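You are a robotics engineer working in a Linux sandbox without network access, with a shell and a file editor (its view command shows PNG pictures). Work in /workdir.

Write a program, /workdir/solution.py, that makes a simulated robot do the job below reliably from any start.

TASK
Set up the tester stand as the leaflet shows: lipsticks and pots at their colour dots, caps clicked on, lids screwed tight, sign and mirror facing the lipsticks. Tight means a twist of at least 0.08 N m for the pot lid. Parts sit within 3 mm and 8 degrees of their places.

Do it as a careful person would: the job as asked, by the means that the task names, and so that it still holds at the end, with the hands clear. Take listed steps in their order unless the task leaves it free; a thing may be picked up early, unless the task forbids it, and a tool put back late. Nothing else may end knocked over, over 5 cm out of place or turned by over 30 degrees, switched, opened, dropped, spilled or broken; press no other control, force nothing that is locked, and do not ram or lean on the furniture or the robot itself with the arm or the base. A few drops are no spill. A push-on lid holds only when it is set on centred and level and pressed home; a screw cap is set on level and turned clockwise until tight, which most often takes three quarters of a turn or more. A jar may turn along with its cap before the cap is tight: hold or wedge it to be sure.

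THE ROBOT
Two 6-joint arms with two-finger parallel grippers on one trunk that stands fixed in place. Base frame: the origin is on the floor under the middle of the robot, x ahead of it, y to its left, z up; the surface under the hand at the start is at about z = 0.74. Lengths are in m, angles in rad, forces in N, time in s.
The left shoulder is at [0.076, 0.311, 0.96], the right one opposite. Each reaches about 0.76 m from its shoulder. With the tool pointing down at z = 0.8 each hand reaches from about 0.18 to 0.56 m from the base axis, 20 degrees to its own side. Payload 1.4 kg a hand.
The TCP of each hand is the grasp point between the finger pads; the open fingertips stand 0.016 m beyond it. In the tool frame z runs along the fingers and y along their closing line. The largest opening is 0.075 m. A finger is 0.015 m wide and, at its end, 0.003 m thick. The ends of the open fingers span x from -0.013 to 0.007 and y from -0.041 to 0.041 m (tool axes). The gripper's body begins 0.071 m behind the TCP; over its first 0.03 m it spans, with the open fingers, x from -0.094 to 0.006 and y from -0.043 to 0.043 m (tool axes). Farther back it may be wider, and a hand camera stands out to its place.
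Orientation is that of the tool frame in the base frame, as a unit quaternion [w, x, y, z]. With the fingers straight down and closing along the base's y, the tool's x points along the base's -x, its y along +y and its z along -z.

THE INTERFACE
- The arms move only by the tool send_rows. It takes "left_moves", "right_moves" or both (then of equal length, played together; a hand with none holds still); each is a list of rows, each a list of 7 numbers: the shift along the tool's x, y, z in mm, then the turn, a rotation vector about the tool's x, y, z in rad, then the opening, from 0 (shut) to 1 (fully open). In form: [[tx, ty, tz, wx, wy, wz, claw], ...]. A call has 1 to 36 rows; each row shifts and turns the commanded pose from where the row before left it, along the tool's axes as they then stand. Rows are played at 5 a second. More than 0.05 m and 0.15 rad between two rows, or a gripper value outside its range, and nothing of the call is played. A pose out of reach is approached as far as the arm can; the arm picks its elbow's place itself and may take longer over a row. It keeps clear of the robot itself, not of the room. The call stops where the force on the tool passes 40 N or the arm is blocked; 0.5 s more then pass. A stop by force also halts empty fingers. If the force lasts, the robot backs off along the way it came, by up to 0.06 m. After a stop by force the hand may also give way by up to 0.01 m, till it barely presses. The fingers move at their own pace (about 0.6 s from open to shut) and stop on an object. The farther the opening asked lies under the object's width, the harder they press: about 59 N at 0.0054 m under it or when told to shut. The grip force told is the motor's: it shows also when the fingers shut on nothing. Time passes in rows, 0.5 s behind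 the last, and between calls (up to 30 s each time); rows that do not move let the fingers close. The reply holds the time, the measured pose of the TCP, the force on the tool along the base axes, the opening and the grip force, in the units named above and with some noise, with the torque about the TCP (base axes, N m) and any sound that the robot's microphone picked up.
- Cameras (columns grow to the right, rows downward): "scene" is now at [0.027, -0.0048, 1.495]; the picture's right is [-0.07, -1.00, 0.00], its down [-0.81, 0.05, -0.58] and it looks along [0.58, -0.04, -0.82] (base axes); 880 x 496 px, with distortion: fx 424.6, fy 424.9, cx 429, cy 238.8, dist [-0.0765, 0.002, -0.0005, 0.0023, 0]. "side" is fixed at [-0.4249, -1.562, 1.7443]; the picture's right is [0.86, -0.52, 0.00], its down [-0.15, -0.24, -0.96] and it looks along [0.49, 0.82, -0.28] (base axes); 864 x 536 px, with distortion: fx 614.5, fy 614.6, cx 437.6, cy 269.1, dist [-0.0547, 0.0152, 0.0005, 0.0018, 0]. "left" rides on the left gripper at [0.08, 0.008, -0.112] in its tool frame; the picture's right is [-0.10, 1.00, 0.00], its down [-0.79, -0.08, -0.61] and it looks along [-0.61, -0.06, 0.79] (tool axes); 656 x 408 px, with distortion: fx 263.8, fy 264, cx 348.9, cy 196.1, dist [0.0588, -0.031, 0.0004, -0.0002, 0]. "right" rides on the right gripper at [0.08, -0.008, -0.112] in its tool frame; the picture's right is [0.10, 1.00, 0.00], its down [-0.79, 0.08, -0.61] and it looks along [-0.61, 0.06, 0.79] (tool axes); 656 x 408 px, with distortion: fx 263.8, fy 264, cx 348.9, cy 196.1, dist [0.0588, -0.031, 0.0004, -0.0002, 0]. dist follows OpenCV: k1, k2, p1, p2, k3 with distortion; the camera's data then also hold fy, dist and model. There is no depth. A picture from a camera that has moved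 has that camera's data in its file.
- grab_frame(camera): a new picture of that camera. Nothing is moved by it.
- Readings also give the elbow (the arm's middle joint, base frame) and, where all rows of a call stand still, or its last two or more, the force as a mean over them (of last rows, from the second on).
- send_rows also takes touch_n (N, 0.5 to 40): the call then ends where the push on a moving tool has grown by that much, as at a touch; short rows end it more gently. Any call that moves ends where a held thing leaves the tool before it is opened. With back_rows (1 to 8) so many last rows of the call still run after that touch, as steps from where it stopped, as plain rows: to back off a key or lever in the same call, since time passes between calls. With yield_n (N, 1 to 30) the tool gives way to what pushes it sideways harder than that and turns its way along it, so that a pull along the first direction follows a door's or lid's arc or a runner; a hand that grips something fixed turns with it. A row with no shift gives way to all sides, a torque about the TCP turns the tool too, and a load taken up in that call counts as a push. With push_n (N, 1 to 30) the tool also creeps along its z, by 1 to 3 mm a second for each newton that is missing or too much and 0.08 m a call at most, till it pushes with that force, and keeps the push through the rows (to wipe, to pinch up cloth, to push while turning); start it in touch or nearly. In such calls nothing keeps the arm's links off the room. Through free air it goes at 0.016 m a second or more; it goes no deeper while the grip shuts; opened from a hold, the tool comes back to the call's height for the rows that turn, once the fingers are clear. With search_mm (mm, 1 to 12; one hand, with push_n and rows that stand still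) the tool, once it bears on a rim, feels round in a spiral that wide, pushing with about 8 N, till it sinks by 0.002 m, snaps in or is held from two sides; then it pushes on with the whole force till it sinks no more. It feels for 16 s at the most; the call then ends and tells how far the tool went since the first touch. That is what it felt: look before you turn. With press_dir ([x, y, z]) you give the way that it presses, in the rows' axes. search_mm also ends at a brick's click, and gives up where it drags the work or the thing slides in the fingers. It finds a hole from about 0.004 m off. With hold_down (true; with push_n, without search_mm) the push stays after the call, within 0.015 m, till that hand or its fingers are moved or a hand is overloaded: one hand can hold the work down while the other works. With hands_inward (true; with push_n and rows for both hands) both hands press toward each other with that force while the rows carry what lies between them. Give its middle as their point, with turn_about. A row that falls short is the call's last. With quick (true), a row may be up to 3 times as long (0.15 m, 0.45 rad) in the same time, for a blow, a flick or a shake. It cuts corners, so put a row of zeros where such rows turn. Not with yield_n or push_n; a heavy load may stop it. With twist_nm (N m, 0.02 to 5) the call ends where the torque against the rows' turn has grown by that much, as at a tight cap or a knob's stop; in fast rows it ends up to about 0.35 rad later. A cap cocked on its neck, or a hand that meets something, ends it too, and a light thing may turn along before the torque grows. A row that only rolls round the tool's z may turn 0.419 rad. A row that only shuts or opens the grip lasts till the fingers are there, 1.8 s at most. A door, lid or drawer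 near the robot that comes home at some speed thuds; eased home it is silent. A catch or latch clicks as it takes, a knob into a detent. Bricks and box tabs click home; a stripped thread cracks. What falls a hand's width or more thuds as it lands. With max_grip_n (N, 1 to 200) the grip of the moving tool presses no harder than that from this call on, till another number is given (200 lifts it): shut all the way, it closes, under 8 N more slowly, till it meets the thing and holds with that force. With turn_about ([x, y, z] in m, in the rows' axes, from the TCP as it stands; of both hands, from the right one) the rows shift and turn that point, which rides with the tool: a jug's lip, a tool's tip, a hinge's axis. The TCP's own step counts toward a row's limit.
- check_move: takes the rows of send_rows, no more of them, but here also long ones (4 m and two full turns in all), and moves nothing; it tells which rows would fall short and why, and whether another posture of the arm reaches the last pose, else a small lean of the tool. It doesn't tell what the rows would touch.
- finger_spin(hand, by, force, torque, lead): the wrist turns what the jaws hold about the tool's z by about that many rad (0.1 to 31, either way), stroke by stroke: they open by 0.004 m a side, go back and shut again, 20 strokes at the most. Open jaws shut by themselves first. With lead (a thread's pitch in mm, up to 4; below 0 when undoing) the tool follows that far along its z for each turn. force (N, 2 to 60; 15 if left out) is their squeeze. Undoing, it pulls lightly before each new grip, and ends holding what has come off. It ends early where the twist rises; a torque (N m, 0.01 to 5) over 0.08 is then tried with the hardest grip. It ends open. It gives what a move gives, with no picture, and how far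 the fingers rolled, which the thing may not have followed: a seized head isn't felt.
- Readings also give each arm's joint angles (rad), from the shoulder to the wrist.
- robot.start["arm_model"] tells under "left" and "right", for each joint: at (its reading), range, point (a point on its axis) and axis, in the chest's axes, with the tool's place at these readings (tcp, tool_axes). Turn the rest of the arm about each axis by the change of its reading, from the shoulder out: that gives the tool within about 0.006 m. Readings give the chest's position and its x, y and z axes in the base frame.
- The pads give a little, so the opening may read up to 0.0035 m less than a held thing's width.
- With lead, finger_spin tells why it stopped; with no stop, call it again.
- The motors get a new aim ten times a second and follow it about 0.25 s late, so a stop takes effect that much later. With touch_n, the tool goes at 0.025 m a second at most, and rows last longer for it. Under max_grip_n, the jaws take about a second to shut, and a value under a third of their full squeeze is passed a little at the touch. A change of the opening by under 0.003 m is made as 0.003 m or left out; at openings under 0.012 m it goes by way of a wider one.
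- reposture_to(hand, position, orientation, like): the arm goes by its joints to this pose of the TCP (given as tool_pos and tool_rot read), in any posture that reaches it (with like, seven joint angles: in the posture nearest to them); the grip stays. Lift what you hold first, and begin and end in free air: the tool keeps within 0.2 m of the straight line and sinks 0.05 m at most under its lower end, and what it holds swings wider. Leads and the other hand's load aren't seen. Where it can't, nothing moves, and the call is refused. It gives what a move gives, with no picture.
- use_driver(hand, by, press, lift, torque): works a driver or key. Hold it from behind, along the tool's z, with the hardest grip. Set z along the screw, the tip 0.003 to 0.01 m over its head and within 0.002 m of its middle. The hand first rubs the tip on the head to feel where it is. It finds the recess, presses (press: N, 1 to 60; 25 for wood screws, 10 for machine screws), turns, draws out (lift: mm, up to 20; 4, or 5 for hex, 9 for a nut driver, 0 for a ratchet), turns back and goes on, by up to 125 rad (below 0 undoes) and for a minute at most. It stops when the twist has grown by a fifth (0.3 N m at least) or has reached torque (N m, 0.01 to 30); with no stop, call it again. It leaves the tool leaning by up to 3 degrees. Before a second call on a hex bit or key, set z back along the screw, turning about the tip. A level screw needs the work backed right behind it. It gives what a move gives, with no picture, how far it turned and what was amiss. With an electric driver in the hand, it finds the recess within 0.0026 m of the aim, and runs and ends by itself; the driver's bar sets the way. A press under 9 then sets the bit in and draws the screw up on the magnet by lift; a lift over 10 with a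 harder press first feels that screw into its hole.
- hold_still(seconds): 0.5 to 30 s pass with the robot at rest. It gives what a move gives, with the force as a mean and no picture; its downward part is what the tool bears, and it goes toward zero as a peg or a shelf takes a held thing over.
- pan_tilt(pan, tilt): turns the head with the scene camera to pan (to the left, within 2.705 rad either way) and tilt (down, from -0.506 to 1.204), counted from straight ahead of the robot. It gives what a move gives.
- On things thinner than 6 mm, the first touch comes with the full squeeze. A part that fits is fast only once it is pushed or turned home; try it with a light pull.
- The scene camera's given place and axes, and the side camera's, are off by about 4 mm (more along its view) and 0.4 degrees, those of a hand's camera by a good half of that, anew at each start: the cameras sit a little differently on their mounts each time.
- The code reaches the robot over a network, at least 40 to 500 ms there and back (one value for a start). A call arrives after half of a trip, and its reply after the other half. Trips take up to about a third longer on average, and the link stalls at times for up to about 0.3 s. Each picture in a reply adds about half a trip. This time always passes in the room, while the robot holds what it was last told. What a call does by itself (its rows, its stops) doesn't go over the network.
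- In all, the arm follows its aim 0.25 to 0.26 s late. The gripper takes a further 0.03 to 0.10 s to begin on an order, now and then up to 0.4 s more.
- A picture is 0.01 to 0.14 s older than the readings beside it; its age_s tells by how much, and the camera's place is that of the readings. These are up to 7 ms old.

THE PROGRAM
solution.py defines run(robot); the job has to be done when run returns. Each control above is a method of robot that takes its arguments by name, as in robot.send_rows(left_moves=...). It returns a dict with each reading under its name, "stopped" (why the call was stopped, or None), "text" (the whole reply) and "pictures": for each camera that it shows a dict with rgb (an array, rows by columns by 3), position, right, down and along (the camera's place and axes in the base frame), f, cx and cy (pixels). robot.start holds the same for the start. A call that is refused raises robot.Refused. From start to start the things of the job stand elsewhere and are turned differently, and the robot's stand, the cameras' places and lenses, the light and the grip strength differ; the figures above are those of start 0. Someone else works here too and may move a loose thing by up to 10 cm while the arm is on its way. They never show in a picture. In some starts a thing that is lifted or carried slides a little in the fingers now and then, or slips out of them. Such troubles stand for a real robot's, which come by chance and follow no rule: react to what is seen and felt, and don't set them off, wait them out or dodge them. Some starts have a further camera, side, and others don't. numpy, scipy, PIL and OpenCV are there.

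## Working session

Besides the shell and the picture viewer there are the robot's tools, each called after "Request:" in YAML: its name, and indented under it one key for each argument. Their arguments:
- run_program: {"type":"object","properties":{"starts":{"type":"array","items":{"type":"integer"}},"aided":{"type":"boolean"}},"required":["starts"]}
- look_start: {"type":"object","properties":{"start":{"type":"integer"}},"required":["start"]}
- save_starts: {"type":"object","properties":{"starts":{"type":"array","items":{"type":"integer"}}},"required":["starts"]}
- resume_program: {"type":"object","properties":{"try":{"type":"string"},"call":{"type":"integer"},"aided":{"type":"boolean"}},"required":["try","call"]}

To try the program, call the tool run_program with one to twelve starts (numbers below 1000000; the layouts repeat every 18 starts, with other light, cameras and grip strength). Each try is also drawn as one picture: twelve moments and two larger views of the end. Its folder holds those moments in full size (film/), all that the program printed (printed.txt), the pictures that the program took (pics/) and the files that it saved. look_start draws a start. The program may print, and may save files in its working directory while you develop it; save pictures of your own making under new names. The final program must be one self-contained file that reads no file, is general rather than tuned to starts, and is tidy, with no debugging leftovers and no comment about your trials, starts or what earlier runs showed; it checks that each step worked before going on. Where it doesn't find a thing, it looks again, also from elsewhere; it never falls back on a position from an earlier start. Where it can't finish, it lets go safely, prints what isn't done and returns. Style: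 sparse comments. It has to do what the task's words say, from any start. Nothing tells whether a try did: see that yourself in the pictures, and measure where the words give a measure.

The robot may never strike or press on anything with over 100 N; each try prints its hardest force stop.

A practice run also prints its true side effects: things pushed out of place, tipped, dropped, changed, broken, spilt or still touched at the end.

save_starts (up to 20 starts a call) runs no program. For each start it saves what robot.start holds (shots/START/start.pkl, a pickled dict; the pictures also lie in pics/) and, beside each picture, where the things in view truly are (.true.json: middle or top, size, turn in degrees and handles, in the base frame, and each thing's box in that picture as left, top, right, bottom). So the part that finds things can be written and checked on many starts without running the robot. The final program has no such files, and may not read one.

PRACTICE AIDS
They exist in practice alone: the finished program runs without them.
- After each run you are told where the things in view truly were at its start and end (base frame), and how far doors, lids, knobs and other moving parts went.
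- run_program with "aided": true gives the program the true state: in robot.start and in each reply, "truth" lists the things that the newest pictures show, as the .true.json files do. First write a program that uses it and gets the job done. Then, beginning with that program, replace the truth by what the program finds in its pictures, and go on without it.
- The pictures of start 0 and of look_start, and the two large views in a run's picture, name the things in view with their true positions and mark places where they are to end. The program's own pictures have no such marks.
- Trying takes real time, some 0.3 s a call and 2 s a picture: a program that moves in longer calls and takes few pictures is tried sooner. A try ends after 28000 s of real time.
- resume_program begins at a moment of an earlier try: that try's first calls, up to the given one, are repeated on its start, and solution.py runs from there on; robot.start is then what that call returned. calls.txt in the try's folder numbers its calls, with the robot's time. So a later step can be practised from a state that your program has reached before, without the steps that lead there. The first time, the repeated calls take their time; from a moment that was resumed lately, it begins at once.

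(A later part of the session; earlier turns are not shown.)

```bash
cd /workdir; cat src/c_view.py src/d_stand.py
```

```text
# ---------------------------------------------------------------- pictures

# along the finger: z, x of its slanted back, its thickness
FINGER = np.array([[16, -4, 3], [3, -14, 4.5], [-12, -25, 7], [-34, -44, 14], [-47, -66, 18], [-56, -94, 21],
                   [-71, -94, 22]]) * MM
FINGER_FRONT = 6 * MM
WOOD = np.array([180, 160, 128])


def sample(image, uv):
    flat = uv.reshape(-1, uv.shape[-2], 2).astype(np.float32)
    values = cv2.remap(image, flat, None, cv2.INTER_LINEAR, borderMode=cv2.BORDER_REPLICATE)
    return values.reshape(uv.shape[:-1] + image.shape[2:])


def balanced(rgb):
    """The picture with its colours scaled so that the table top looks like WOOD."""
    pixels = rgb[::4, ::4].reshape(-1, 3) + 1.0
    green, blue = pixels[:, 1] / pixels[:, 0], pixels[:, 2] / pixels[:, 0]
    wood = pixels[(np.abs(green - 0.84) < 0.1) & (np.abs(blue - 0.6) < 0.13) & (pixels[:, 0] > 60)]
    if len(wood) < 200:
        return rgb
    bright = wood[wood[:, 0] >= np.median(wood[:, 0])]
    return np.clip(rgb * (WOOD / np.median(bright, 0)).astype(np.float32) + 0.5, 0, 255).astype(np.uint8)


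class View:
    """A picture with the pose T of its camera (x right, y down, z ahead)."""

    def __init__(self, picture):
        axes = np.array([picture["right"], picture["down"], picture["along"]]).T
        self.T = frame(picture["position"], rot(rotvec(axes)))
        self.f = np.array([picture["f"], picture.get("fy", picture["f"])])
        self.c = np.array([picture["cx"], picture["cy"]])
        self.dist = picture.get("dist", [0] * 5)
        self.rgb = balanced(picture["rgb"])
        self.free = np.zeros(self.rgb.shape[:2], np.uint8)
        self.free[3:-3, 3:-3] = 1

    def project(self, points):
        Q = (points - self.T[:3, 3]) @ self.T[:3, :3]
        depth = np.maximum(Q[..., 2], 0.01)
        x, y = Q[..., 0] / depth, Q[..., 1] / depth
        k1, k2, p1, p2 = self.dist[:4]
        r = np.minimum(x * x + y * y, 2.6)
        gain = 1 + k1 * r + k2 * r * r + 2 * (p1 * y + p2 * x)
        return np.stack([x * gain + p2 * r, y * gain + p1 * r], -1) * self.f + self.c

    def sees(self, points):
        return sample(self.free, self.project(points)) > 0

    def hide(self, points, margin=3):
        hull = cv2.convexHull(np.clip(self.project(points), -3000, 3000).astype(np.int32))
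        cv2.fillConvexPoly(self.free, hull, 0)
        cv2.polylines(self.free, [hull], True, 0, 2 * margin)

    def copy(self):
        view = copy.copy(self)
        view.free = self.free.copy()
        return view

    def hide_fingers(self):
        for side in (-1, 1):
            for pair in zip(FINGER, FINGER[1:]):
                self.hide(apply(self.tool, np.array([[x, side * (self.width / 2 + y), z] for z, back, thick in pair
                                                     for x in (FINGER_FRONT, back) for y in (0, thick)])), 5)
        body = itertools.product((-0.094, 0.008), (-0.05, 0.05), (-0.06, -0.1))
        self.hide(apply(self.tool, np.array(list(body))))


@functools.lru_cache(6)
def smoothed(view):
    return cv2.GaussianBlur(view.rgb.astype(np.float32), (0, 0), 0.6)


def straight_edge(a, b, bright, count):
    """Rows of point, tangent and the way to the brighter side."""
    a, b = np.array(a) * MM, np.array(b) * MM
    along = np.linspace(0.1, 0.9, count) if count < 8 else np.linspace(0.04, 0.96, count)
    return np.c_[a + along[:, None] * (b - a), np.tile(np.r_[unit(b - a), bright], (count, 1))]


def round_edge(centre, radius, bright, count):
    a = (np.arange(count) + 0.5) * 2 * np.pi / count
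    out = np.c_[np.cos(a), np.sin(a), 0 * a]
    return np.c_[(out * radius + centre) * MM, np.cross(EZ, out), out * bright]


def box_edge(x0, x1, y0, y1, z, bright, nx, ny):
    return np.vstack([straight_edge((x0, y0, z), (x1, y0, z), -bright * EY, nx),
                      straight_edge((x0, y1, z), (x1, y1, z), bright * EY, nx),
                      straight_edge((x0, y0, z), (x0, y1, z), -bright * EX, ny),
                      straight_edge((x1, y0, z), (x1, y1, z), bright * EX, ny)])


def behind_boxes(points, eye, boxes):
    d = eye - points
    d = np.where(np.abs(d) < 1e-9, 1e-9, d)[:, None]
    t0, t1 = (boxes[:, 0] + 2e-4 - points[:, None]) / d, (boxes[:, 1] - 2e-4 - points[:, None]) / d
    enter, leave = np.minimum(t0, t1).max(2), np.maximum(t0, t1).min(2)
    return ((enter < leave) & (leave > 0) & (enter < 1)).any(1)


def image_edges(view, edges, T):
    uv = view.project(apply(T, edges[:, :3]))
    tangent = unit(view.project(apply(T, edges[:, :3] + 1e-4 * edges[:, 3:6])) - uv)
    normal = tangent[:, ::-1] * (1, -1)
    bright = view.project(apply(T, edges[:, :3] + 1e-4 * edges[:, 6:])) - uv
    return uv, normal * np.sign((bright * normal).sum(1))[:, None]


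def nearest_peak(strength, offsets, reach):
    """For each profile of edge strengths, the offset and height of the peak that is strong and near."""
    inner = strength[:, 1:-1]
    peaks = (inner >= strength[:, 2:]) & (inner >= strength[:, :-2])
    merit = np.where(peaks, np.sqrt(np.maximum(inner, 0)) * np.exp(-0.5 * (offsets[1:-1] / reach) ** 2), 0)
    i, rows = merit.argmax(1) + 1, np.arange(len(merit))
    a, b, c = strength[rows, i - 1], strength[rows, i], strength[rows, i + 1]
    fraction = 0.5 * (a - c) / np.minimum(a - 2 * b + c, -1e-6)
    return offsets[i] + fraction * (offsets[1] - offsets[0]), np.where(merit.max(1) > 0, b, 0)


def edge_misses(view, edges, T, reach, signed):
    """For each edge, how far off it lies in the picture, how strong it is, and how it moves with T."""
    uv, normal = image_edges(view, edges, T)
    offsets = np.arange(-reach - 1, reach + 1.01, 0.5)
    profile = sample(smoothed(view), uv[:, None] + offsets[:, None] * normal[:, None])
    rise = profile[:, 2:] - profile[:, :-2]
    miss, height = nearest_peak(rise.mean(2) if signed else norm(rise) / 1.7 - 1.5, offsets[1:-1], reach)
    return np.c_[miss, height, np.stack([((view.project(apply(T @ twist(1e-5 * e), edges[:, :3])) - uv) * normal).sum(1)
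                                         for e in np.eye(6)], 1) / 1e-5]


def fit_edges(sights, T, prior, sigma, reaches, signed=True):
    """Fits a pose to pairs of view and edges; returns it, its information matrix and the share of edges found."""
    stiffness = np.diag(np.asarray(sigma) ** -2.0)
    for reach in reaches:
        rows = np.vstack([edge_misses(view, edges, T, reach, signed) for view, edges in sights])
        miss, height, J = rows[:, 0], rows[:, 1], rows[:, 2:]
        away, step = untwist(inv(prior) @ T), np.zeros(6)
        for _ in range(5):
            weight = np.clip((height - 1.5) / 10, 0, 1) / (1 + (4 * (miss - J @ step) / reach) ** 2) ** 2
            H = J.T @ (J * weight[:, None])
            step = np.linalg.solve(H + stiffness, J.T @ (weight * miss) - stiffness @ away)
        T = T @ twist(step)
    return T, H, np.mean((np.abs(miss) < 0.7) & (height > 2.5))


def slide_edges(view, edges, poses, reach):
    """Of the poses, the one whose edges match best after a shift in the picture; and that shift."""
    smooth = cv2.GaussianBlur(np.log(smoothed(view).mean(2) + 20), (0, 0), 1.3)
    gradient = np.dstack([cv2.Sobel(smooth, cv2.CV_32F, 1, 0), cv2.Sobel(smooth, cv2.CV_32F, 0, 1)])
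    gradient *= (view.free / (norm(gradient) + 0.25))[..., None]
    gx, gy = np.pad(gradient.transpose(2, 0, 1), ((0, 0), (reach, reach), (reach, reach)))
    size, best = 2 * reach + 1, (-np.inf,)
    for T in poses:
        uv, normal = image_edges(view, edges, T)
        inside = (uv > 0).all(1) & (uv < np.array(view.free.shape[::-1]) - 1).all(1)
        score = np.zeros((size, size), np.float32)
        for (u, v), (a, b) in zip(uv[inside].round().astype(int), normal[inside].tolist()):
            score += a * gx[v:v + size, u:u + size] + b * gy[v:v + size, u:u + size]
        if score.max() > best[0]:
            best = score.max(), T, np.array(np.unravel_index(score.argmax(), score.shape))[::-1] - reach
    return best[1:]


# ---------------------------------------------------------------- the stand, in mm of its own frame

HOLES, HOLE_Y, STEP_TOP = (-100, -50, 0, 50, 100), -46, 26.4
POCKETS, RING, POCKET_Y, DECK, POCKET_TOP = (-98, -34, 30), 98, 10, 20, 34
RAILS, SLOT_Y, RAIL_TOP = ((-128.1, 32.2), (41, 131)), 63.4, 40


def stand_model():
    edges = [box_edge(-135, 135, -68.1, -24.2, STEP_TOP, -1, 30, 8),
             round_edge((RING, POCKET_Y, POCKET_TOP), 17.4, 1, 24),
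             round_edge((RING, POCKET_Y, POCKET_TOP), 21.4, -1, 24)]
    boxes = [((-135, -68.1, 0), (135, -24.2, STEP_TOP)), ((-140, -75, 0), (140, 75, 6)),
             ((-135, -24, 0), (135, 55, DECK))]
    for x in HOLES:
        edges += [round_edge((x, HOLE_Y, STEP_TOP), 10, 1, 20), round_edge((x, -61.9, STEP_TOP), 4.7, 1, 10)]
    for x in POCKETS:
        edges.append(round_edge((x, POCKET_Y, DECK + 0.3), 4.6, 1, 10))
        for half, bright in ((18.8, 1), (23.1, -1)):
            edges.append(box_edge(x - half, x + half, POCKET_Y - half, POCKET_Y + half, POCKET_TOP, bright, 7, 7))
        for u, v in ((-21, 0), (21, 0), (0, -21), (0, 21)):
            a, b = (2.1, 23.1) if u else (23.1, 2.1)
            boxes.append(((x + u - a, POCKET_Y + v - b, 0), (x + u + a, POCKET_Y + v + b, POCKET_TOP)))
    for x0, x1 in RAILS:
        count = int((x1 - x0) / 8)
        edges += [box_edge(x0, x1, 55.5, 72.9, RAIL_TOP, -1, count, 4),
                  box_edge(x0 + 4.1, x1 - 4.1, 60.9, 65.8, RAIL_TOP, 1, count, 2)]
        boxes.append(((x0, 55.5, 0), (x1, 72.9, RAIL_TOP)))
    return np.vstack(edges), np.array(boxes) * MM


STAND_EDGES, STAND_BOXES = stand_model()
STAND_OUTLINE = np.array([((-140, -75, 0), (140, 75, 7)), ((-135, -68, 0), (135, 55, STEP_TOP)),
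                          ((-121, -13, 0), (120, 33, POCKET_TOP)), ((-128, 55, 0), (131, 73, RAIL_TOP))]) * MM


def fit_fingers(view):
    """The tool's pose as its fingers show it, with the information matrix and the share of edges that match."""
    inner = np.array([[4, 0, 16], [-4.9, 0, 16], [-12.2, 0, 8], [-18.7, 0, 0], [-24.9, 0, -10], [-32.5, 0, -22]])
    outer = np.array([[6, 2.9, 15], [6.6, 4.3, 5], [7.1, 5.6, -5], [7.6, 7.3, -15], [8.1, 11, -25]])
    tip = np.array([[6, 0.5, 16], [6, 1.3, 16]])
    edges = []
    for side in (-1, 1):
        for line, bright in ((inner, -side * EY), (outer, side * EY), (tip, EZ)):
            line = (line + (view.width / MM / 2 + 0.4) * EY) * (1, side, 1)
            edges += [straight_edge(a, b, bright, 4) for a, b in zip(line, line[1:])]
    edges = np.vstack(edges)
    view.free[:] = 1
    T, shift = slide_edges(view, edges, [shifted(view.tool, view.T[:3, 2] * d) for d in np.arange(-9, 10, 3) * MM], 20)
    T = shifted(T, view.T[:3, :2] @ (shift / view.f * 0.145))
    return fit_edges([(view, edges)], T, view.tool, [0.004] * 3 + [0.006] * 3, (4, 3, 2, 1.5, 1.5))


def stand_edges_in(view, T):
    points = STAND_EDGES[:, :3]
    return STAND_EDGES[view.sees(apply(T, points)) & ~behind_boxes(points, apply(inv(T), view.T[:3, 3]), STAND_BOXES)]


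def fit_stand(view, prior, sigma, slide=0):
    """The stand's pose near the prior, its information matrix, and the share of its edges that match."""
    T, reaches = prior, (3, 2, 1.5, 1.5)
    if slide:
        along, eye = view.T[:3, 2], view.T[:3, 3]
        turns = np.radians(np.arange(-2, 2.1, 2) if slide < 25 else np.arange(-8, 8.1, 2))
        poses = [frame(eye + along * depth, rot(along * turn)) @ frame(-eye) @ prior
                 for turn in turns for depth in ((0,) if slide < 25 else (-0.012, 0, 0.012))]
        edges = STAND_EDGES[~behind_boxes(STAND_EDGES[:, :3], apply(inv(T), eye), STAND_BOXES)]
        T, shift = slide_edges(view, edges[::2], poses, slide)
        points = apply(T, edges[::25, :3])
        goal = view.project(points) + shift
        swing = gauss_newton(lambda w: (view.project((points - eye) @ rot(w).T + eye) - goal).ravel(), np.zeros(3), 2)[0]
        T, reaches = frame(eye, rot(swing)) @ frame(-eye) @ T, (6, 5, 4, 3) + reaches
    edges = stand_edges_in(view, T)
    if len(edges) < 40:
        return prior, np.zeros((6, 6)), 0.0
    return fit_edges([(view, edges)], T, prior, sigma, reaches)


def flattened(T):
    return upright(T[0, 3], T[1, 3], TABLE, heading(T[:3, 0]))


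class Floor:
    """A grid over the table on which pictures are laid flat."""

    def __init__(self, cell, x=(0.16, 0.82), y=(-0.66, 0.58)):
        self.cell = cell
        self.xy = np.dstack(np.meshgrid(np.arange(*x, cell), np.arange(*y, cell), indexing="ij"))

    def pixels(self, view, z):
        return view.project(np.dstack([self.xy, np.full(self.xy.shape[:2], z)]))

    def best(self, image, shape, radius, yaws, allowed):
        """Score, x, y and yaw of the best match for each yaw; shape gives the template from its own x and y."""
        grid = np.arange(-int(radius / self.cell), int(radius / self.cell) + 1) * self.cell
        x, y = np.meshgrid(grid, grid, indexing="ij")
        for yaw in yaws:
            kernel = shape(np.cos(yaw) * x + np.sin(yaw) * y, np.cos(yaw) * y - np.sin(yaw) * x)
            score = cv2.filter2D(image, -1, np.float32(kernel)) * allowed
            at = np.unravel_index(score.argmax(), score.shape)
            yield score[at], *self.xy[at], yaw


def framed(half_x, half_y, rim):
    """Template of a rectangle against its surroundings."""
    def shape(x, y):
        out = np.maximum(np.abs(x) - half_x, np.abs(y) - half_y)
        inside, outside = out < 0, (out > 0) & (out < rim)
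        return inside / inside.sum() - outside / outside.sum()
    return shape


def find_stand(view):
    floor = Floor(4 * MM)
    red, _, blue = cv2.split(sample(view.rgb.astype(np.float32), floor.pixels(view, TABLE + 0.025)))
    white = np.clip((blue / (red + 1) - 0.78) / 0.12, 0, 1) * np.clip((blue - 108) / 20, 0, 1)
    yaws, allowed = np.radians(np.arange(0, 180, 3)), (floor.xy[..., 0] < 0.68) & (np.abs(floor.xy[..., 1]) < 0.42)
    guesses = sorted(floor.best(white, framed(0.136, 0.072, 0.014), 0.18, yaws, allowed))
    sigma = (0.03, 0.03, 0.005, 0.007, 0.007, 0.2)
    for _, x, y, yaw in guesses[:-13:-3]:
        fits = [fit_stand(view, upright(x, y, TABLE, yaw + turn), sigma, 8) for turn in (0, np.pi)]
        T, _, share = max(fits, key=lambda fit: fit[2])
        if share > 0.5:
            return T
    return None


def calibrate(arm, sightings, stands):
    """Fits the arm's model to sightings of the stand, and of the fingers (those without a stand)."""
    n, trust = len(arm.x), np.ones(len(sightings))

    def residual(y):
        arm.tune(y[:n])
        slack = y[n:].reshape(-1, 3)
        rows = [(arm.x - CALIBRATION_MEAN) / CALIBRATION_SIGMA, (slack / (0.0015, 0.0015, 0.004)).ravel()]
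        for weight, (k, q, drag, seen, root) in zip(trust, sightings):
            target = inv(arm.mount)
            if k is not None:
                target = target @ inv(arm.model(q, drag)) @ stands[k] @ upright(*slack[k, :2], 0, slack[k, 2])
            rows.append(weight * root @ untwist(inv(seen) @ target))
        return np.concatenate(rows)

    y = np.r_[arm.x, np.zeros(3 * len(stands))]
    for step in range(5):
        y = gauss_newton(residual, y, 1)[0]
        misfit = norm(residual(y)[len(y):].reshape(-1, 6)) / trust
        if step:
            if misfit.max() < 7:
                break
            trust = 1 / (1 + (misfit / 7) ** 4) ** 0.5
    return misfit


def sighting(k, view, T, H, noise):
    covariance = np.linalg.inv(H / 0.25 + np.eye(6)) + np.diag(np.square(noise))
    return k, view.q, view.drag, inv(view.T) @ T, np.linalg.cholesky(np.linalg.inv(covariance)).T
```

```bash
cd /workdir; cat src/e_parts.py src/e_search.py src/f_space.py
```

```text
# ---------------------------------------------------------------- colours and shapes

PAINTS = {
    "red": [(150, 25, 35), (85, 24, 22)], "orange": [(200, 102, 45), (145, 75, 38)],
    "pink": [(195, 110, 150), (130, 68, 80)], "purple": [(82, 36, 98), (46, 24, 46)],
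    "brown": [(100, 54, 34), (66, 42, 30)], "green": [(85, 122, 88)], "yellow": [(165, 145, 68)],
    "blue": [(75, 108, 148)], "gold": [(130, 90, 30), (75, 58, 25)],
    "copper": [(112, 70, 58), (70, 48, 46), (175, 125, 115), (42, 28, 26)], "swab": [(125, 120, 115), (200, 198, 195)],
    "white": [(215, 218, 220)], "mat": [(80, 87, 94)], "wood": [(175, 155, 124)], "card": [(112, 98, 72)],
    "black": [(22, 22, 22)], "rose": [(135, 95, 110)], "clear": [], "frost": [], "open": []}
PAINT = {name: i for i, name in enumerate(PAINTS)}


def paint_table():
    """For each paint and each colour of 32 x 32 x 32, how likely the colour shows that paint."""
    def features(rgb):
        r, g, b = np.log(np.asarray(rgb) + 12.0)
        return (r - b) / 2 ** 0.5 + 1j * (r + b - 2 * g) / 6 ** 0.5, (r + g + b) / 3

    chroma, light = features(np.indices((32, 32, 32)).reshape(3, -1) * 8 + 3.5)
    table = np.zeros((len(PAINTS), len(light)), np.float32)
    for row, tones in zip(table, PAINTS.values()):
        for tone, level in map(features, tones):
            off = (chroma - tone) * np.exp(-1j * np.angle(tone))
            along, across = 0.05 + 0.2 * abs(tone), 0.035 + 0.07 * abs(tone)
            far = (off.real / along) ** 2 + (off.imag / across) ** 2 + ((light - level) / 0.4) ** 2
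            row += np.exp(-far / 2) / (along * across) ** 0.5
    weight = np.where(np.arange(len(table)) < PAINT["white"], 0.2, 1)[:, None]
    weight[PAINT["swab"]] = 0.01
    return np.float32(table / (table * (1 - weight) + (table * weight).sum(0) + 0.3))


PAINT_TABLE = paint_table()


def likeness(paint, rgb):
    coarse = (rgb >> 3).astype(np.int32)
    return PAINT_TABLE[paint, coarse[..., 0] << 10 | coarse[..., 1] << 5 | coarse[..., 2]]


def tone(rgb):
    """Lightness and warmth of colours."""
    red, green, blue = np.moveaxis(rgb + np.float32(5), -1, 0)
    return np.log(green), (red - blue) / (red + blue)


def sheen(inside, outside):
    """How much one tone looks like the other seen through clear plastic: greyer on wood, lighter elsewhere."""
    (light, warm), (light_out, warm_out) = inside, outside
    greyer = np.clip((warm_out - warm) / 0.06, -1, 1) * (light > light_out - 0.3)
    lighter = np.clip((light - light_out) / 0.14, -1, 1) * (warm < np.maximum(warm_out, 0) + 0.03)
    return np.where(warm_out > 0.1, greyer, lighter)


def seen_mean(values, free):
    return (values * free).sum(1) / (free.sum(1) + 2)


CIRCLE = np.array([(np.cos(a), np.sin(a)) for a in np.arange(48) * np.pi / 24])


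def oblong(x, y):
    return np.array([(x, y), (-x, y), (-x, -y), (x, -y)], float)


class Shape:
    """Bodies that are each an outline swept along a profile of (scale, z in mm, paint from there on)."""

    def __init__(self, *bodies):
        self.bodies, seams, spots = [], [], []
        for outline, profile in bodies:
            scale, z = np.array([row[:2] for row in profile], float).T
            paints = [PAINT[row[2]] for row in profile[:-1]]
            self.bodies.append((outline, scale * MM, z * MM + np.arange(len(z)) * 1e-9))
            corner = np.dstack([outline * scale[:, None, None], np.tile(z[:, None], len(outline))]) * MM
            onward = np.roll(corner, -1, 1)
            middle = (corner[1:] + corner[:-1] + onward[1:] + onward[:-1]) / 4
            normal = unit(np.cross(onward[1:] - corner[:-1], corner[1:] - onward[:-1]))
            flat = len(outline) == 4
            for i, j in np.ndindex(middle.shape[:2]):
                lines = [(corner[i, j], corner[i + 1, j], (i, j - 1))]
                if i and (flat or j % 3 == 0):
                    lines.append((corner[i, j], onward[i, j], (i - 1, j)))
                for a, b, other in lines:
                    sharp = normal[i, j] @ normal[other] < 0.8 or paints[i] != paints[other[0]]
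                    faces = [np.r_[unit(middle[f] - (a + b) / 2), normal[f], paints[f[0]]] for f in ((i, j), other)]
                    count = int(min(norm(b - a) / (3.5 * MM) + 1, 14))
                    seams += [np.r_[a + (b - a) * (k + 0.5) / count, unit(b - a), sharp, *faces] for k in range(count)]
                if norm(corner[i + 1, j] - corner[i, j]) > 2.5 * MM and (flat or j % 4 == 0):
                    for s, t in itertools.product((0.2, 0.5, 0.8) if flat else (0.5,), (0.3, 0.7)):
                        low, high = corner[i:i + 2, j] * (1 - s) + onward[i:i + 2, j] * s
                        spots.append(np.r_[low + (high - low) * t, normal[i, j], paints[i]])
        self.seams, self.spots = np.array(seams), np.array(spots)
        self.size = np.abs(self.seams[:, :3]).max(0) * (2, 2, 1)
        self.middle = self.size * EZ / 2
        self.round = all(len(outline) > 4 for outline, _ in bodies)
        self.hull = self.seams[ConvexHull(self.seams[:, :3]).vertices, :3]

    def shaded(self, points, eye):
        """Whether the shape itself lies between the points and the eye."""
        path = points[:, None] + unit(eye - points)[:, None] * (1.6 ** np.arange(9) * MM)[:, None]
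        inside = False
        for outline, scale, z in self.bodies:
            out = norm(path[..., :2]) if len(outline) > 4 else (np.abs(path[..., :2]) / outline[0]).max(-1)
            inside |= (out < 0.97 * np.interp(path[..., 2], z, scale, 0, 0)).any(1)
        return inside

    def outline(self, eye):
        """The edges that show from the eye, and the paint inside each (-1 for a mere crease)."""
        s = self.seams
        first, second = (np.einsum("ij,ij->i", eye - s[:, :3], s[:, k:k + 3]) > 0 for k in (10, 17))
        keep = (first ^ second) | (first & second & (s[:, 6] > 0))
        s, first, second = s[keep], first[keep], second[keep]
        inside = np.where(first[:, None], s[:, 7:14], s[:, 14:21])
        paint = np.where(first & second & (s[:, 13] == s[:, 20]), -1, inside[:, 6])
        keep = ~self.shaded(s[:, :3], eye)
        return np.c_[s[:, :6], inside[:, :3]][keep], paint[keep].astype(int)

    @functools.cache
    def template(self, direction, distance):
        eye = self.middle + unit(np.array(direction, float)) * 1.3 ** distance
        edges, inner = self.outline(eye)
        painted = (inner >= 0) & (inner != PAINT["open"])
        edges, inner = edges[painted], inner[painted]
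        spots = self.spots[(unit(eye - self.spots[:, :3]) * self.spots[:, 3:6]).sum(1) > 0.4]
        spots = spots[~self.shaded(spots[:, :3], eye) & (spots[:, 6] < PAINT["clear"])]
        spots, few = spots[::len(spots) // 24 + 1], slice(None, None, len(edges) // 56 + 1)
        return edges[few], inner[few], spots[:, :3], spots[:, 6].astype(int)

    def match(self, view, R, centres, blur):
        """For the shape's middle at each of the centres: how well the view agrees, and the share of it in sight."""
        eye = (view.T[:3, 3] - centres.mean(0)) @ R
        if self.round:
            R, eye = R @ rot(heading(eye) * EZ), np.array([np.hypot(eye[0], eye[1]), 0, eye[2]])
        edges, inner, spots, paints = self.template(tuple(np.round(unit(eye) * 16)), round(np.log(norm(eye)) / 0.262))
        feet = centres - R @ self.middle
        gap = image_edges(view, edges, frame(feet.mean(0), R))[1] * (1.1 + blur * view.f[0] / norm(eye))
        uv = view.project(np.vstack([edges[:, :3], spots]) @ R.T + feet[:, None])
        uv, on = uv[:, :len(edges)], uv[:, len(edges):]
        free = sample(view.free, uv)
        score = seen_mean(self.rim(view, inner, uv, gap), free)
        if len(spots):
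            score = 0.6 * score + 0.4 * seen_mean(likeness(paints, sample(view.rgb, on)), sample(view.free, on))
        return score, free.mean(1)

    def rim(self, view, paints, uv, gap):
        inside, outside = sample(view.rgb, uv + gap), sample(view.rgb, uv - gap)
        contrast = np.minimum(norm(inside - np.float32(outside)) / 140, 0.35)
        return 0.65 * (likeness(paints, inside) - likeness(paints, outside)) + contrast

    def score(self, views, R, centres, blur=0.0):
        scores, shares = np.array([self.match(view, R, centres, blur) for view in views]).transpose(1, 0, 2)
        return (scores * shares).sum(0) / (shares.sum(0) + 0.1)

    def height(self, R):
        """How high the middle is when the shape rests on a level surface."""
        return ((self.middle - self.hull) @ R[2]).max()


class Clear(Shape):
    """A clear tube with a frosted top and a gold ring that shows through it."""

    def outline(self, eye):
        edges, paints = super().outline(eye)
        ring = round_edge((0, 0, 1.2), 9.3, 1, 16)
        keep = (paints != PAINT["open"]) | (edges[:, 2] < 1 * MM)
        return np.vstack([edges[keep], ring]), np.r_[paints[keep], [PAINT["gold"]] * len(ring)]

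    def rim(self, view, paints, uv, gap):
        tones = [tone(sample(view.rgb, uv + k * gap)) for k in (-2, -0.7, 0, 0.7, 2)]
        warm = np.array([warmth for _, warmth in tones])
        ring = np.clip((warm[1:4].max(0) - (warm[0] + warm[4]) / 2) / 0.06 - 0.3, -0.3, 1)
        return np.where(paints == PAINT["gold"], ring, sheen(tone(sample(view.rgb, uv + gap)), tone(sample(view.rgb, uv - gap))))


class Plate(Shape):
    """A plate with a coloured border whose foot is hidden in a slot."""

    def __init__(self, width, paint):
        super().__init__(slab(width, 4, 100, paint))
        self.spots = self.spots[:0]

    def outline(self, eye):
        edges, paints = super().outline(eye)
        return edges[edges[:, 2] > 0.016], paints[edges[:, 2] > 0.016]


def slab(x, y, z, paint):
    return oblong(x / 2, y / 2), [(0, 0, paint), (1, 0, paint), (1, z, paint), (0, z)]


def lipstick(shade):
    return Shape((CIRCLE, [(0, 0, shade), (9.3, 0, shade), (9.3, 30, "gold"), (7.3, 30, "gold"), (7.3, 48, shade),
                           (6.3, 48.1, shade), (6.1, 61, shade), (5, 65, shade), (2.8, 67.3, shade), (0, 68)]))


def pot(shade):
    return Shape(slab(35.6, 35.6, 27, shade), (CIRCLE, [(14.5, 27, shade), (14.5, 35, shade), (12.5, 36, "white"), (0, 36)]))


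LID = Shape((CIRCLE, [(0, 0, "gold"), (16, 0, "gold"), (16, 9, "gold"), (0, 9)]))
CUP = Shape((CIRCLE, [(0, 0, "copper"), (16.5, 0, "copper"), (16.5, 50, "copper"), (11, 50, "open"),
                      (12, 62, "swab"), (13, 67, "swab"), (0, 69)]))
CAP = Clear((CIRCLE, [(0, 0, "open"), (10, 0, "open"), (10, 2.4, "clear"), (10, 43, "frost"), (0, 43)]))
SIGN, MIRROR = Plate(150, "rose"), Plate(80, "black")
HOOP = Shape((CIRCLE, [(10, 0, "open"), (14.5, 0, "wood"), (14.5, 8, "wood"), (10, 8, "open"), (10, 0)]))
MAT, BIN = Shape(slab(220, 250, 6, "mat")), Shape(slab(210, 280, 90, "card"))
LEAFLET, STAND = Shape(slab(420, 4, 300, "white")), Shape(slab(280, 150, 32, "white"))


# ---------------------------------------------------------------- finding things

def lattice(reach, step, dimensions=2):
    line = np.arange(-round(reach / step), round(reach / step) + 1) * step
    return np.array([p + (0,) * (3 - dimensions) for p in itertools.product(line, repeat=dimensions)])


def posed(shape, centre, R):
    return frame(centre - R @ shape.middle, R)


def find_fixture(view, shape, around, reach, lean=0.0, turns=(0,)):
    """Pose of a large thing that stands on the table, about square to the robot."""
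    centre, yaw = np.r_[around[:2], 0], -np.pi / 2
    for step, turns in ((0.008, turns), (0.004, (-0.02, 0, 0.02)), (0.002, (-0.01, 0, 0.01)), (0.001, (0,))):
        options = []
        for turn in turns:
            R = rot((yaw + turn) * EZ) @ rot(-lean * EX)
            centres = lattice(reach, step) + (*centre[:2], TABLE + shape.height(R))
            scores = shape.score([view], R, centres, step / 2)
            options.append((scores.max(), centres[scores.argmax()], yaw + turn, R))
        score, centre, yaw, R = max(options, key=lambda option: option[0])
        reach = 2 * step
    return posed(shape, centre, R), score


def find_mats(view):
    floor = Floor(6 * MM)
    image = likeness(PAINT["mat"], sample(view.rgb, floor.pixels(view, TABLE)))
    guesses = [next(floor.best(image, framed(0.125, 0.11, 0.02), 0.15, [0], floor.xy[..., 1] * side < -0.08))
               for side in (-1, 1)]
    return [find_fixture(view, MAT, guess[1:3], 0.016, turns=(-0.08, -0.04, 0, 0.04, 0.08))[0] for guess in guesses]


def level(mats, points):
    """Height of the table or the mat under the points."""
    on = [(np.abs(apply(inv(mat), points)[..., :2]) < MAT.size[:2] / 2 + 2 * MM).all(-1) for mat in mats]
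    return TABLE + MAT.size[2] * np.any(on, 0)


def clue_map(views, floor, paint, height):
    """Where, at this height over the table, the views agree on the paint."""
    total, count = 0.3 * np.log(0.08), 0.3
    for view in views:
        uv = floor.pixels(view, TABLE + height)
        rgb, free = sample(view.rgb, uv), np.float32(sample(view.free, uv))
        image = likeness(PAINT[paint], rgb)
        if paint == "clear":
            share = cv2.GaussianBlur(free, (0, 0), 4) + 0.001
            around = [cv2.GaussianBlur(channel * free, (0, 0), 4) / share for channel in tone(rgb)]
            image = np.maximum(sheen(tone(rgb), around), 0)
        weight = cv2.GaussianBlur(free, (0, 0), 1.3) / (1 + (norm(floor.xy - view.T[:2, 3]) / (view.T[2, 3] - TABLE)) ** 4)
        total, count = total + weight * np.log(cv2.GaussianBlur(image * free, (0, 0), 1.3) + 0.08), count + weight
    return np.exp(total / count) - 0.08


def likely_spots(views, clue, obstacles, count):
    """The likeliest places of a thing of one paint, at one of some heights, with a second paint close by."""
    (paint, heights, partner), floor = clue, Floor(4 * MM, x=(0.2, 0.8))
    score = np.max([clue_map(views, floor, paint, height) for height in heights], 0)
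    if partner:
        score *= cv2.dilate(clue_map(views, floor, partner, 0.02), np.ones((11, 11))) + 0.02
    points = np.dstack([floor.xy, np.full(score.shape, TABLE + 0.008)])
    for obstacle in obstacles:
        score *= distances(points, obstacle) > 0.003
    for _ in range(count):
        xy = floor.xy[np.unravel_index(score.argmax(), score.shape)]
        yield xy
        score[norm(floor.xy - xy) < 0.022] = 0


def best_views(views, point, count):
    around = point + lattice(0.02, 0.02)
    merit = [view.sees(around).mean() ** 2 * view.f[0] / (norm(point - view.T[:3, 3]) + 0.15)
             * ((point - view.T[:3, 3]) @ view.T[:3, 2] > 0.05) for view in views]
    return [views[i] for i in np.argsort(merit)[::-1][:count] if merit[i] > 0]


def attitude(bearing, tilt):
    return rot(bearing * EZ) @ rot(tilt * EY)


def climb(shape, views, mats, centre, angles, step, leaning):
    """Improves the place of a resting thing and each of its angles."""
    def best(angles, reach):
        R, centres = attitude(*angles), centre + lattice(reach, step)
        centres[:, 2] = level(mats, centre) + shape.height(R)
        scores = shape.score(views, R, centres, step / 2)
        return scores.max(), centres[scores.argmax()], angles

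    score, centre, angles = best(angles, 2 * step)
    for k in [0] * bool(not shape.round or abs(np.sin(angles[1])) > 0.01) + [1] * leaning:
        for sign in (-1, 1):
            for _ in range(4):
                option = best(angles + sign * np.eye(2)[k] * step * 50, step)
                if option[0] < score + 0.002:
                    break
                score, centre, angles = option
    return score - 0.04 * leaning, centre, angles, leaning


def search(shape, views, mats, xy, tilts, reach=0.02):
    """The score and the pose of the shape, resting in its best way near xy."""
    centre = np.r_[xy, TABLE + 0.02]
    views, options = best_views(views, centre, 5), []
    if not views:
        return 0.0, None
    for tilt in tilts:
        bearings = np.arange(0, 360, 30) if tilt % 180 else [0] if shape.round else np.arange(0, 90, 15)
        for bearing in bearings:
            R = attitude(*np.radians((bearing, tilt)))
            centres = lattice(reach, 0.004 if tilt % 180 else 0.003) + centre
            centres[:, 2] = level(mats, centres) + shape.height(R)
            scores = shape.score(views[:3], R, centres, 0.002)
            options.append((scores.max(), centres[scores.argmax()], np.radians((bearing, tilt)), tilt % 90 > 0))
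    ranked = sorted(options[1:], key=lambda option: -option[0])
    options = [climb(shape, views, mats, centre, angles, 0.002, leaning)
               for _, centre, angles, leaning in options[:1] + ranked[:3]]
    _, centre, angles, leaning = max(options, key=lambda option: option[0])
    score, centre, angles, _ = climb(shape, views, mats, centre, angles, 0.001, leaning)
    return score, posed(shape, centre, attitude(*angles))


def find_plate(shape, views, around, reach):
    centre, yaw = apply(around, shape.middle), heading(around[:3, 0])
    views = best_views(views, centre, 4)
    for step, turn in ((0.003, 0.06), (0.001, 0.02)):
        centres = centre + lattice(reach, step)
        scores = np.array([shape.score(views, rot((yaw + k * turn) * EZ), centres, step / 3) for k in (-1, 0, 1)])
        k, i = np.unravel_index(scores.argmax(), scores.shape)
        centre, yaw, reach = centres[i], yaw + (k - 1) * turn, step
    return scores.max(), posed(shape, centre, rot(yaw * EZ))


def fit_shape(shape, view, T, axes, shift, turn, reaches=(4, 3, 2, 1.5)):
    """Fits the shape's outline near T; shift and turn tell how freely it may move along and about the axes."""
    edges = shape.outline(apply(inv(T), view.T[:3, 3]))[0]
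    edges = edges[view.sees(apply(T, edges[:, :3]))]
    if len(edges) < 10:
        return T, 0.0
    share = np.abs(T[:3, :3].T @ axes)
    sigma = np.r_[norm(share * shift), norm(share * turn) * (1, 1, 1e-3 if shape.round else 1)]
    edges[:, :3] -= shape.middle
    middle = T @ frame(shape.middle)
    middle, _, found = fit_edges([(view, edges)], middle, middle, sigma, reaches, False)
    return middle @ frame(-shape.middle), found
# ---------------------------------------------------------------- free space

def solid(T, size, cylinder=False):
    """An obstacle that stands on the origin of T."""
    return inv(T @ frame(size[2] / 2 * EZ)), np.array(size) / 2, cylinder


def block(low, high, T=np.eye(4)):
    low, high = np.array(low), np.array(high)
    return solid(T @ frame(np.r_[(low + high)[:2] / 2, low[2]]), high - low)


def distances(points, obstacle):
    back, half, cylinder = obstacle
    p = np.abs(apply(back, points))
    if cylinder:
        p = np.stack([np.hypot(p[..., 0], p[..., 1]), 0 * p[..., 0], p[..., 2]], -1)
    return norm(np.maximum(p - half, 0)) + np.minimum((p - half).max(-1), 0)


def clearance(points, obstacles, enough=0.03):
    low, high = points.min(0), points.max(0)
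    middle, radius = (low + high) / 2, norm(high - low) / 2 + enough
    near = [(back, half, cylinder) for back, half, cylinder in obstacles
            if (np.abs(back[:3, :3] @ middle + back[:3, 3]) < half + radius).all()]
    return min([enough] + [distances(points, obstacle).min() for obstacle in near])


@functools.lru_cache(32)
def hand_points(opening):
    """Points on the surface of the fingers, the gripper's body and the camera, in the tool frame."""
    points = []
    for z in np.array([16, 10, 3, -4, -12, -20, -28, -37, -47, -56]) * MM:
        back, thick = (np.interp(-z, -FINGER[:, 0], FINGER[:, i]) for i in (1, 2))
        for x in np.linspace(back, FINGER_FRONT, int((FINGER_FRONT - back) / 0.011) + 2):
            points += [(x, side * (opening / 2 + y), z) for side in (-1, 1) for y in (0, thick)]
    points += itertools.product(np.linspace(-0.094, 0.006, 8), np.linspace(-0.046, 0.046, 8), (-0.06,))
    points += itertools.product(np.linspace(-0.096, 0.008, 6), (-0.05, 0, 0.05), (-0.075, -0.095))
    points += itertools.product((-0.096, -0.07, -0.015), (-0.025, 0, 0.025), (-0.115, -0.15))
    points += itertools.product((0.07, 0.087, 0.104), (-0.02, 0, 0.02), (-0.104, -0.136))
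    points += [(x, 0, -0.118) for x in (0.01, 0.03, 0.05)]
    return np.array(points)


def wrist_points(arm, q):
    """Points on the wrist's motors, which do not roll with the tool."""
    points = itertools.product((-0.135, -0.1, -0.044, -0.015), (-0.028, 0.028), (-0.138, -0.195))
    return apply(arm.model(np.r_[q[:5], 0], 0), np.array(list(points)))


ROBOT_PLATE = block((-0.2, -0.44, 0.83), (0.17, 0.44, 0.9))
```

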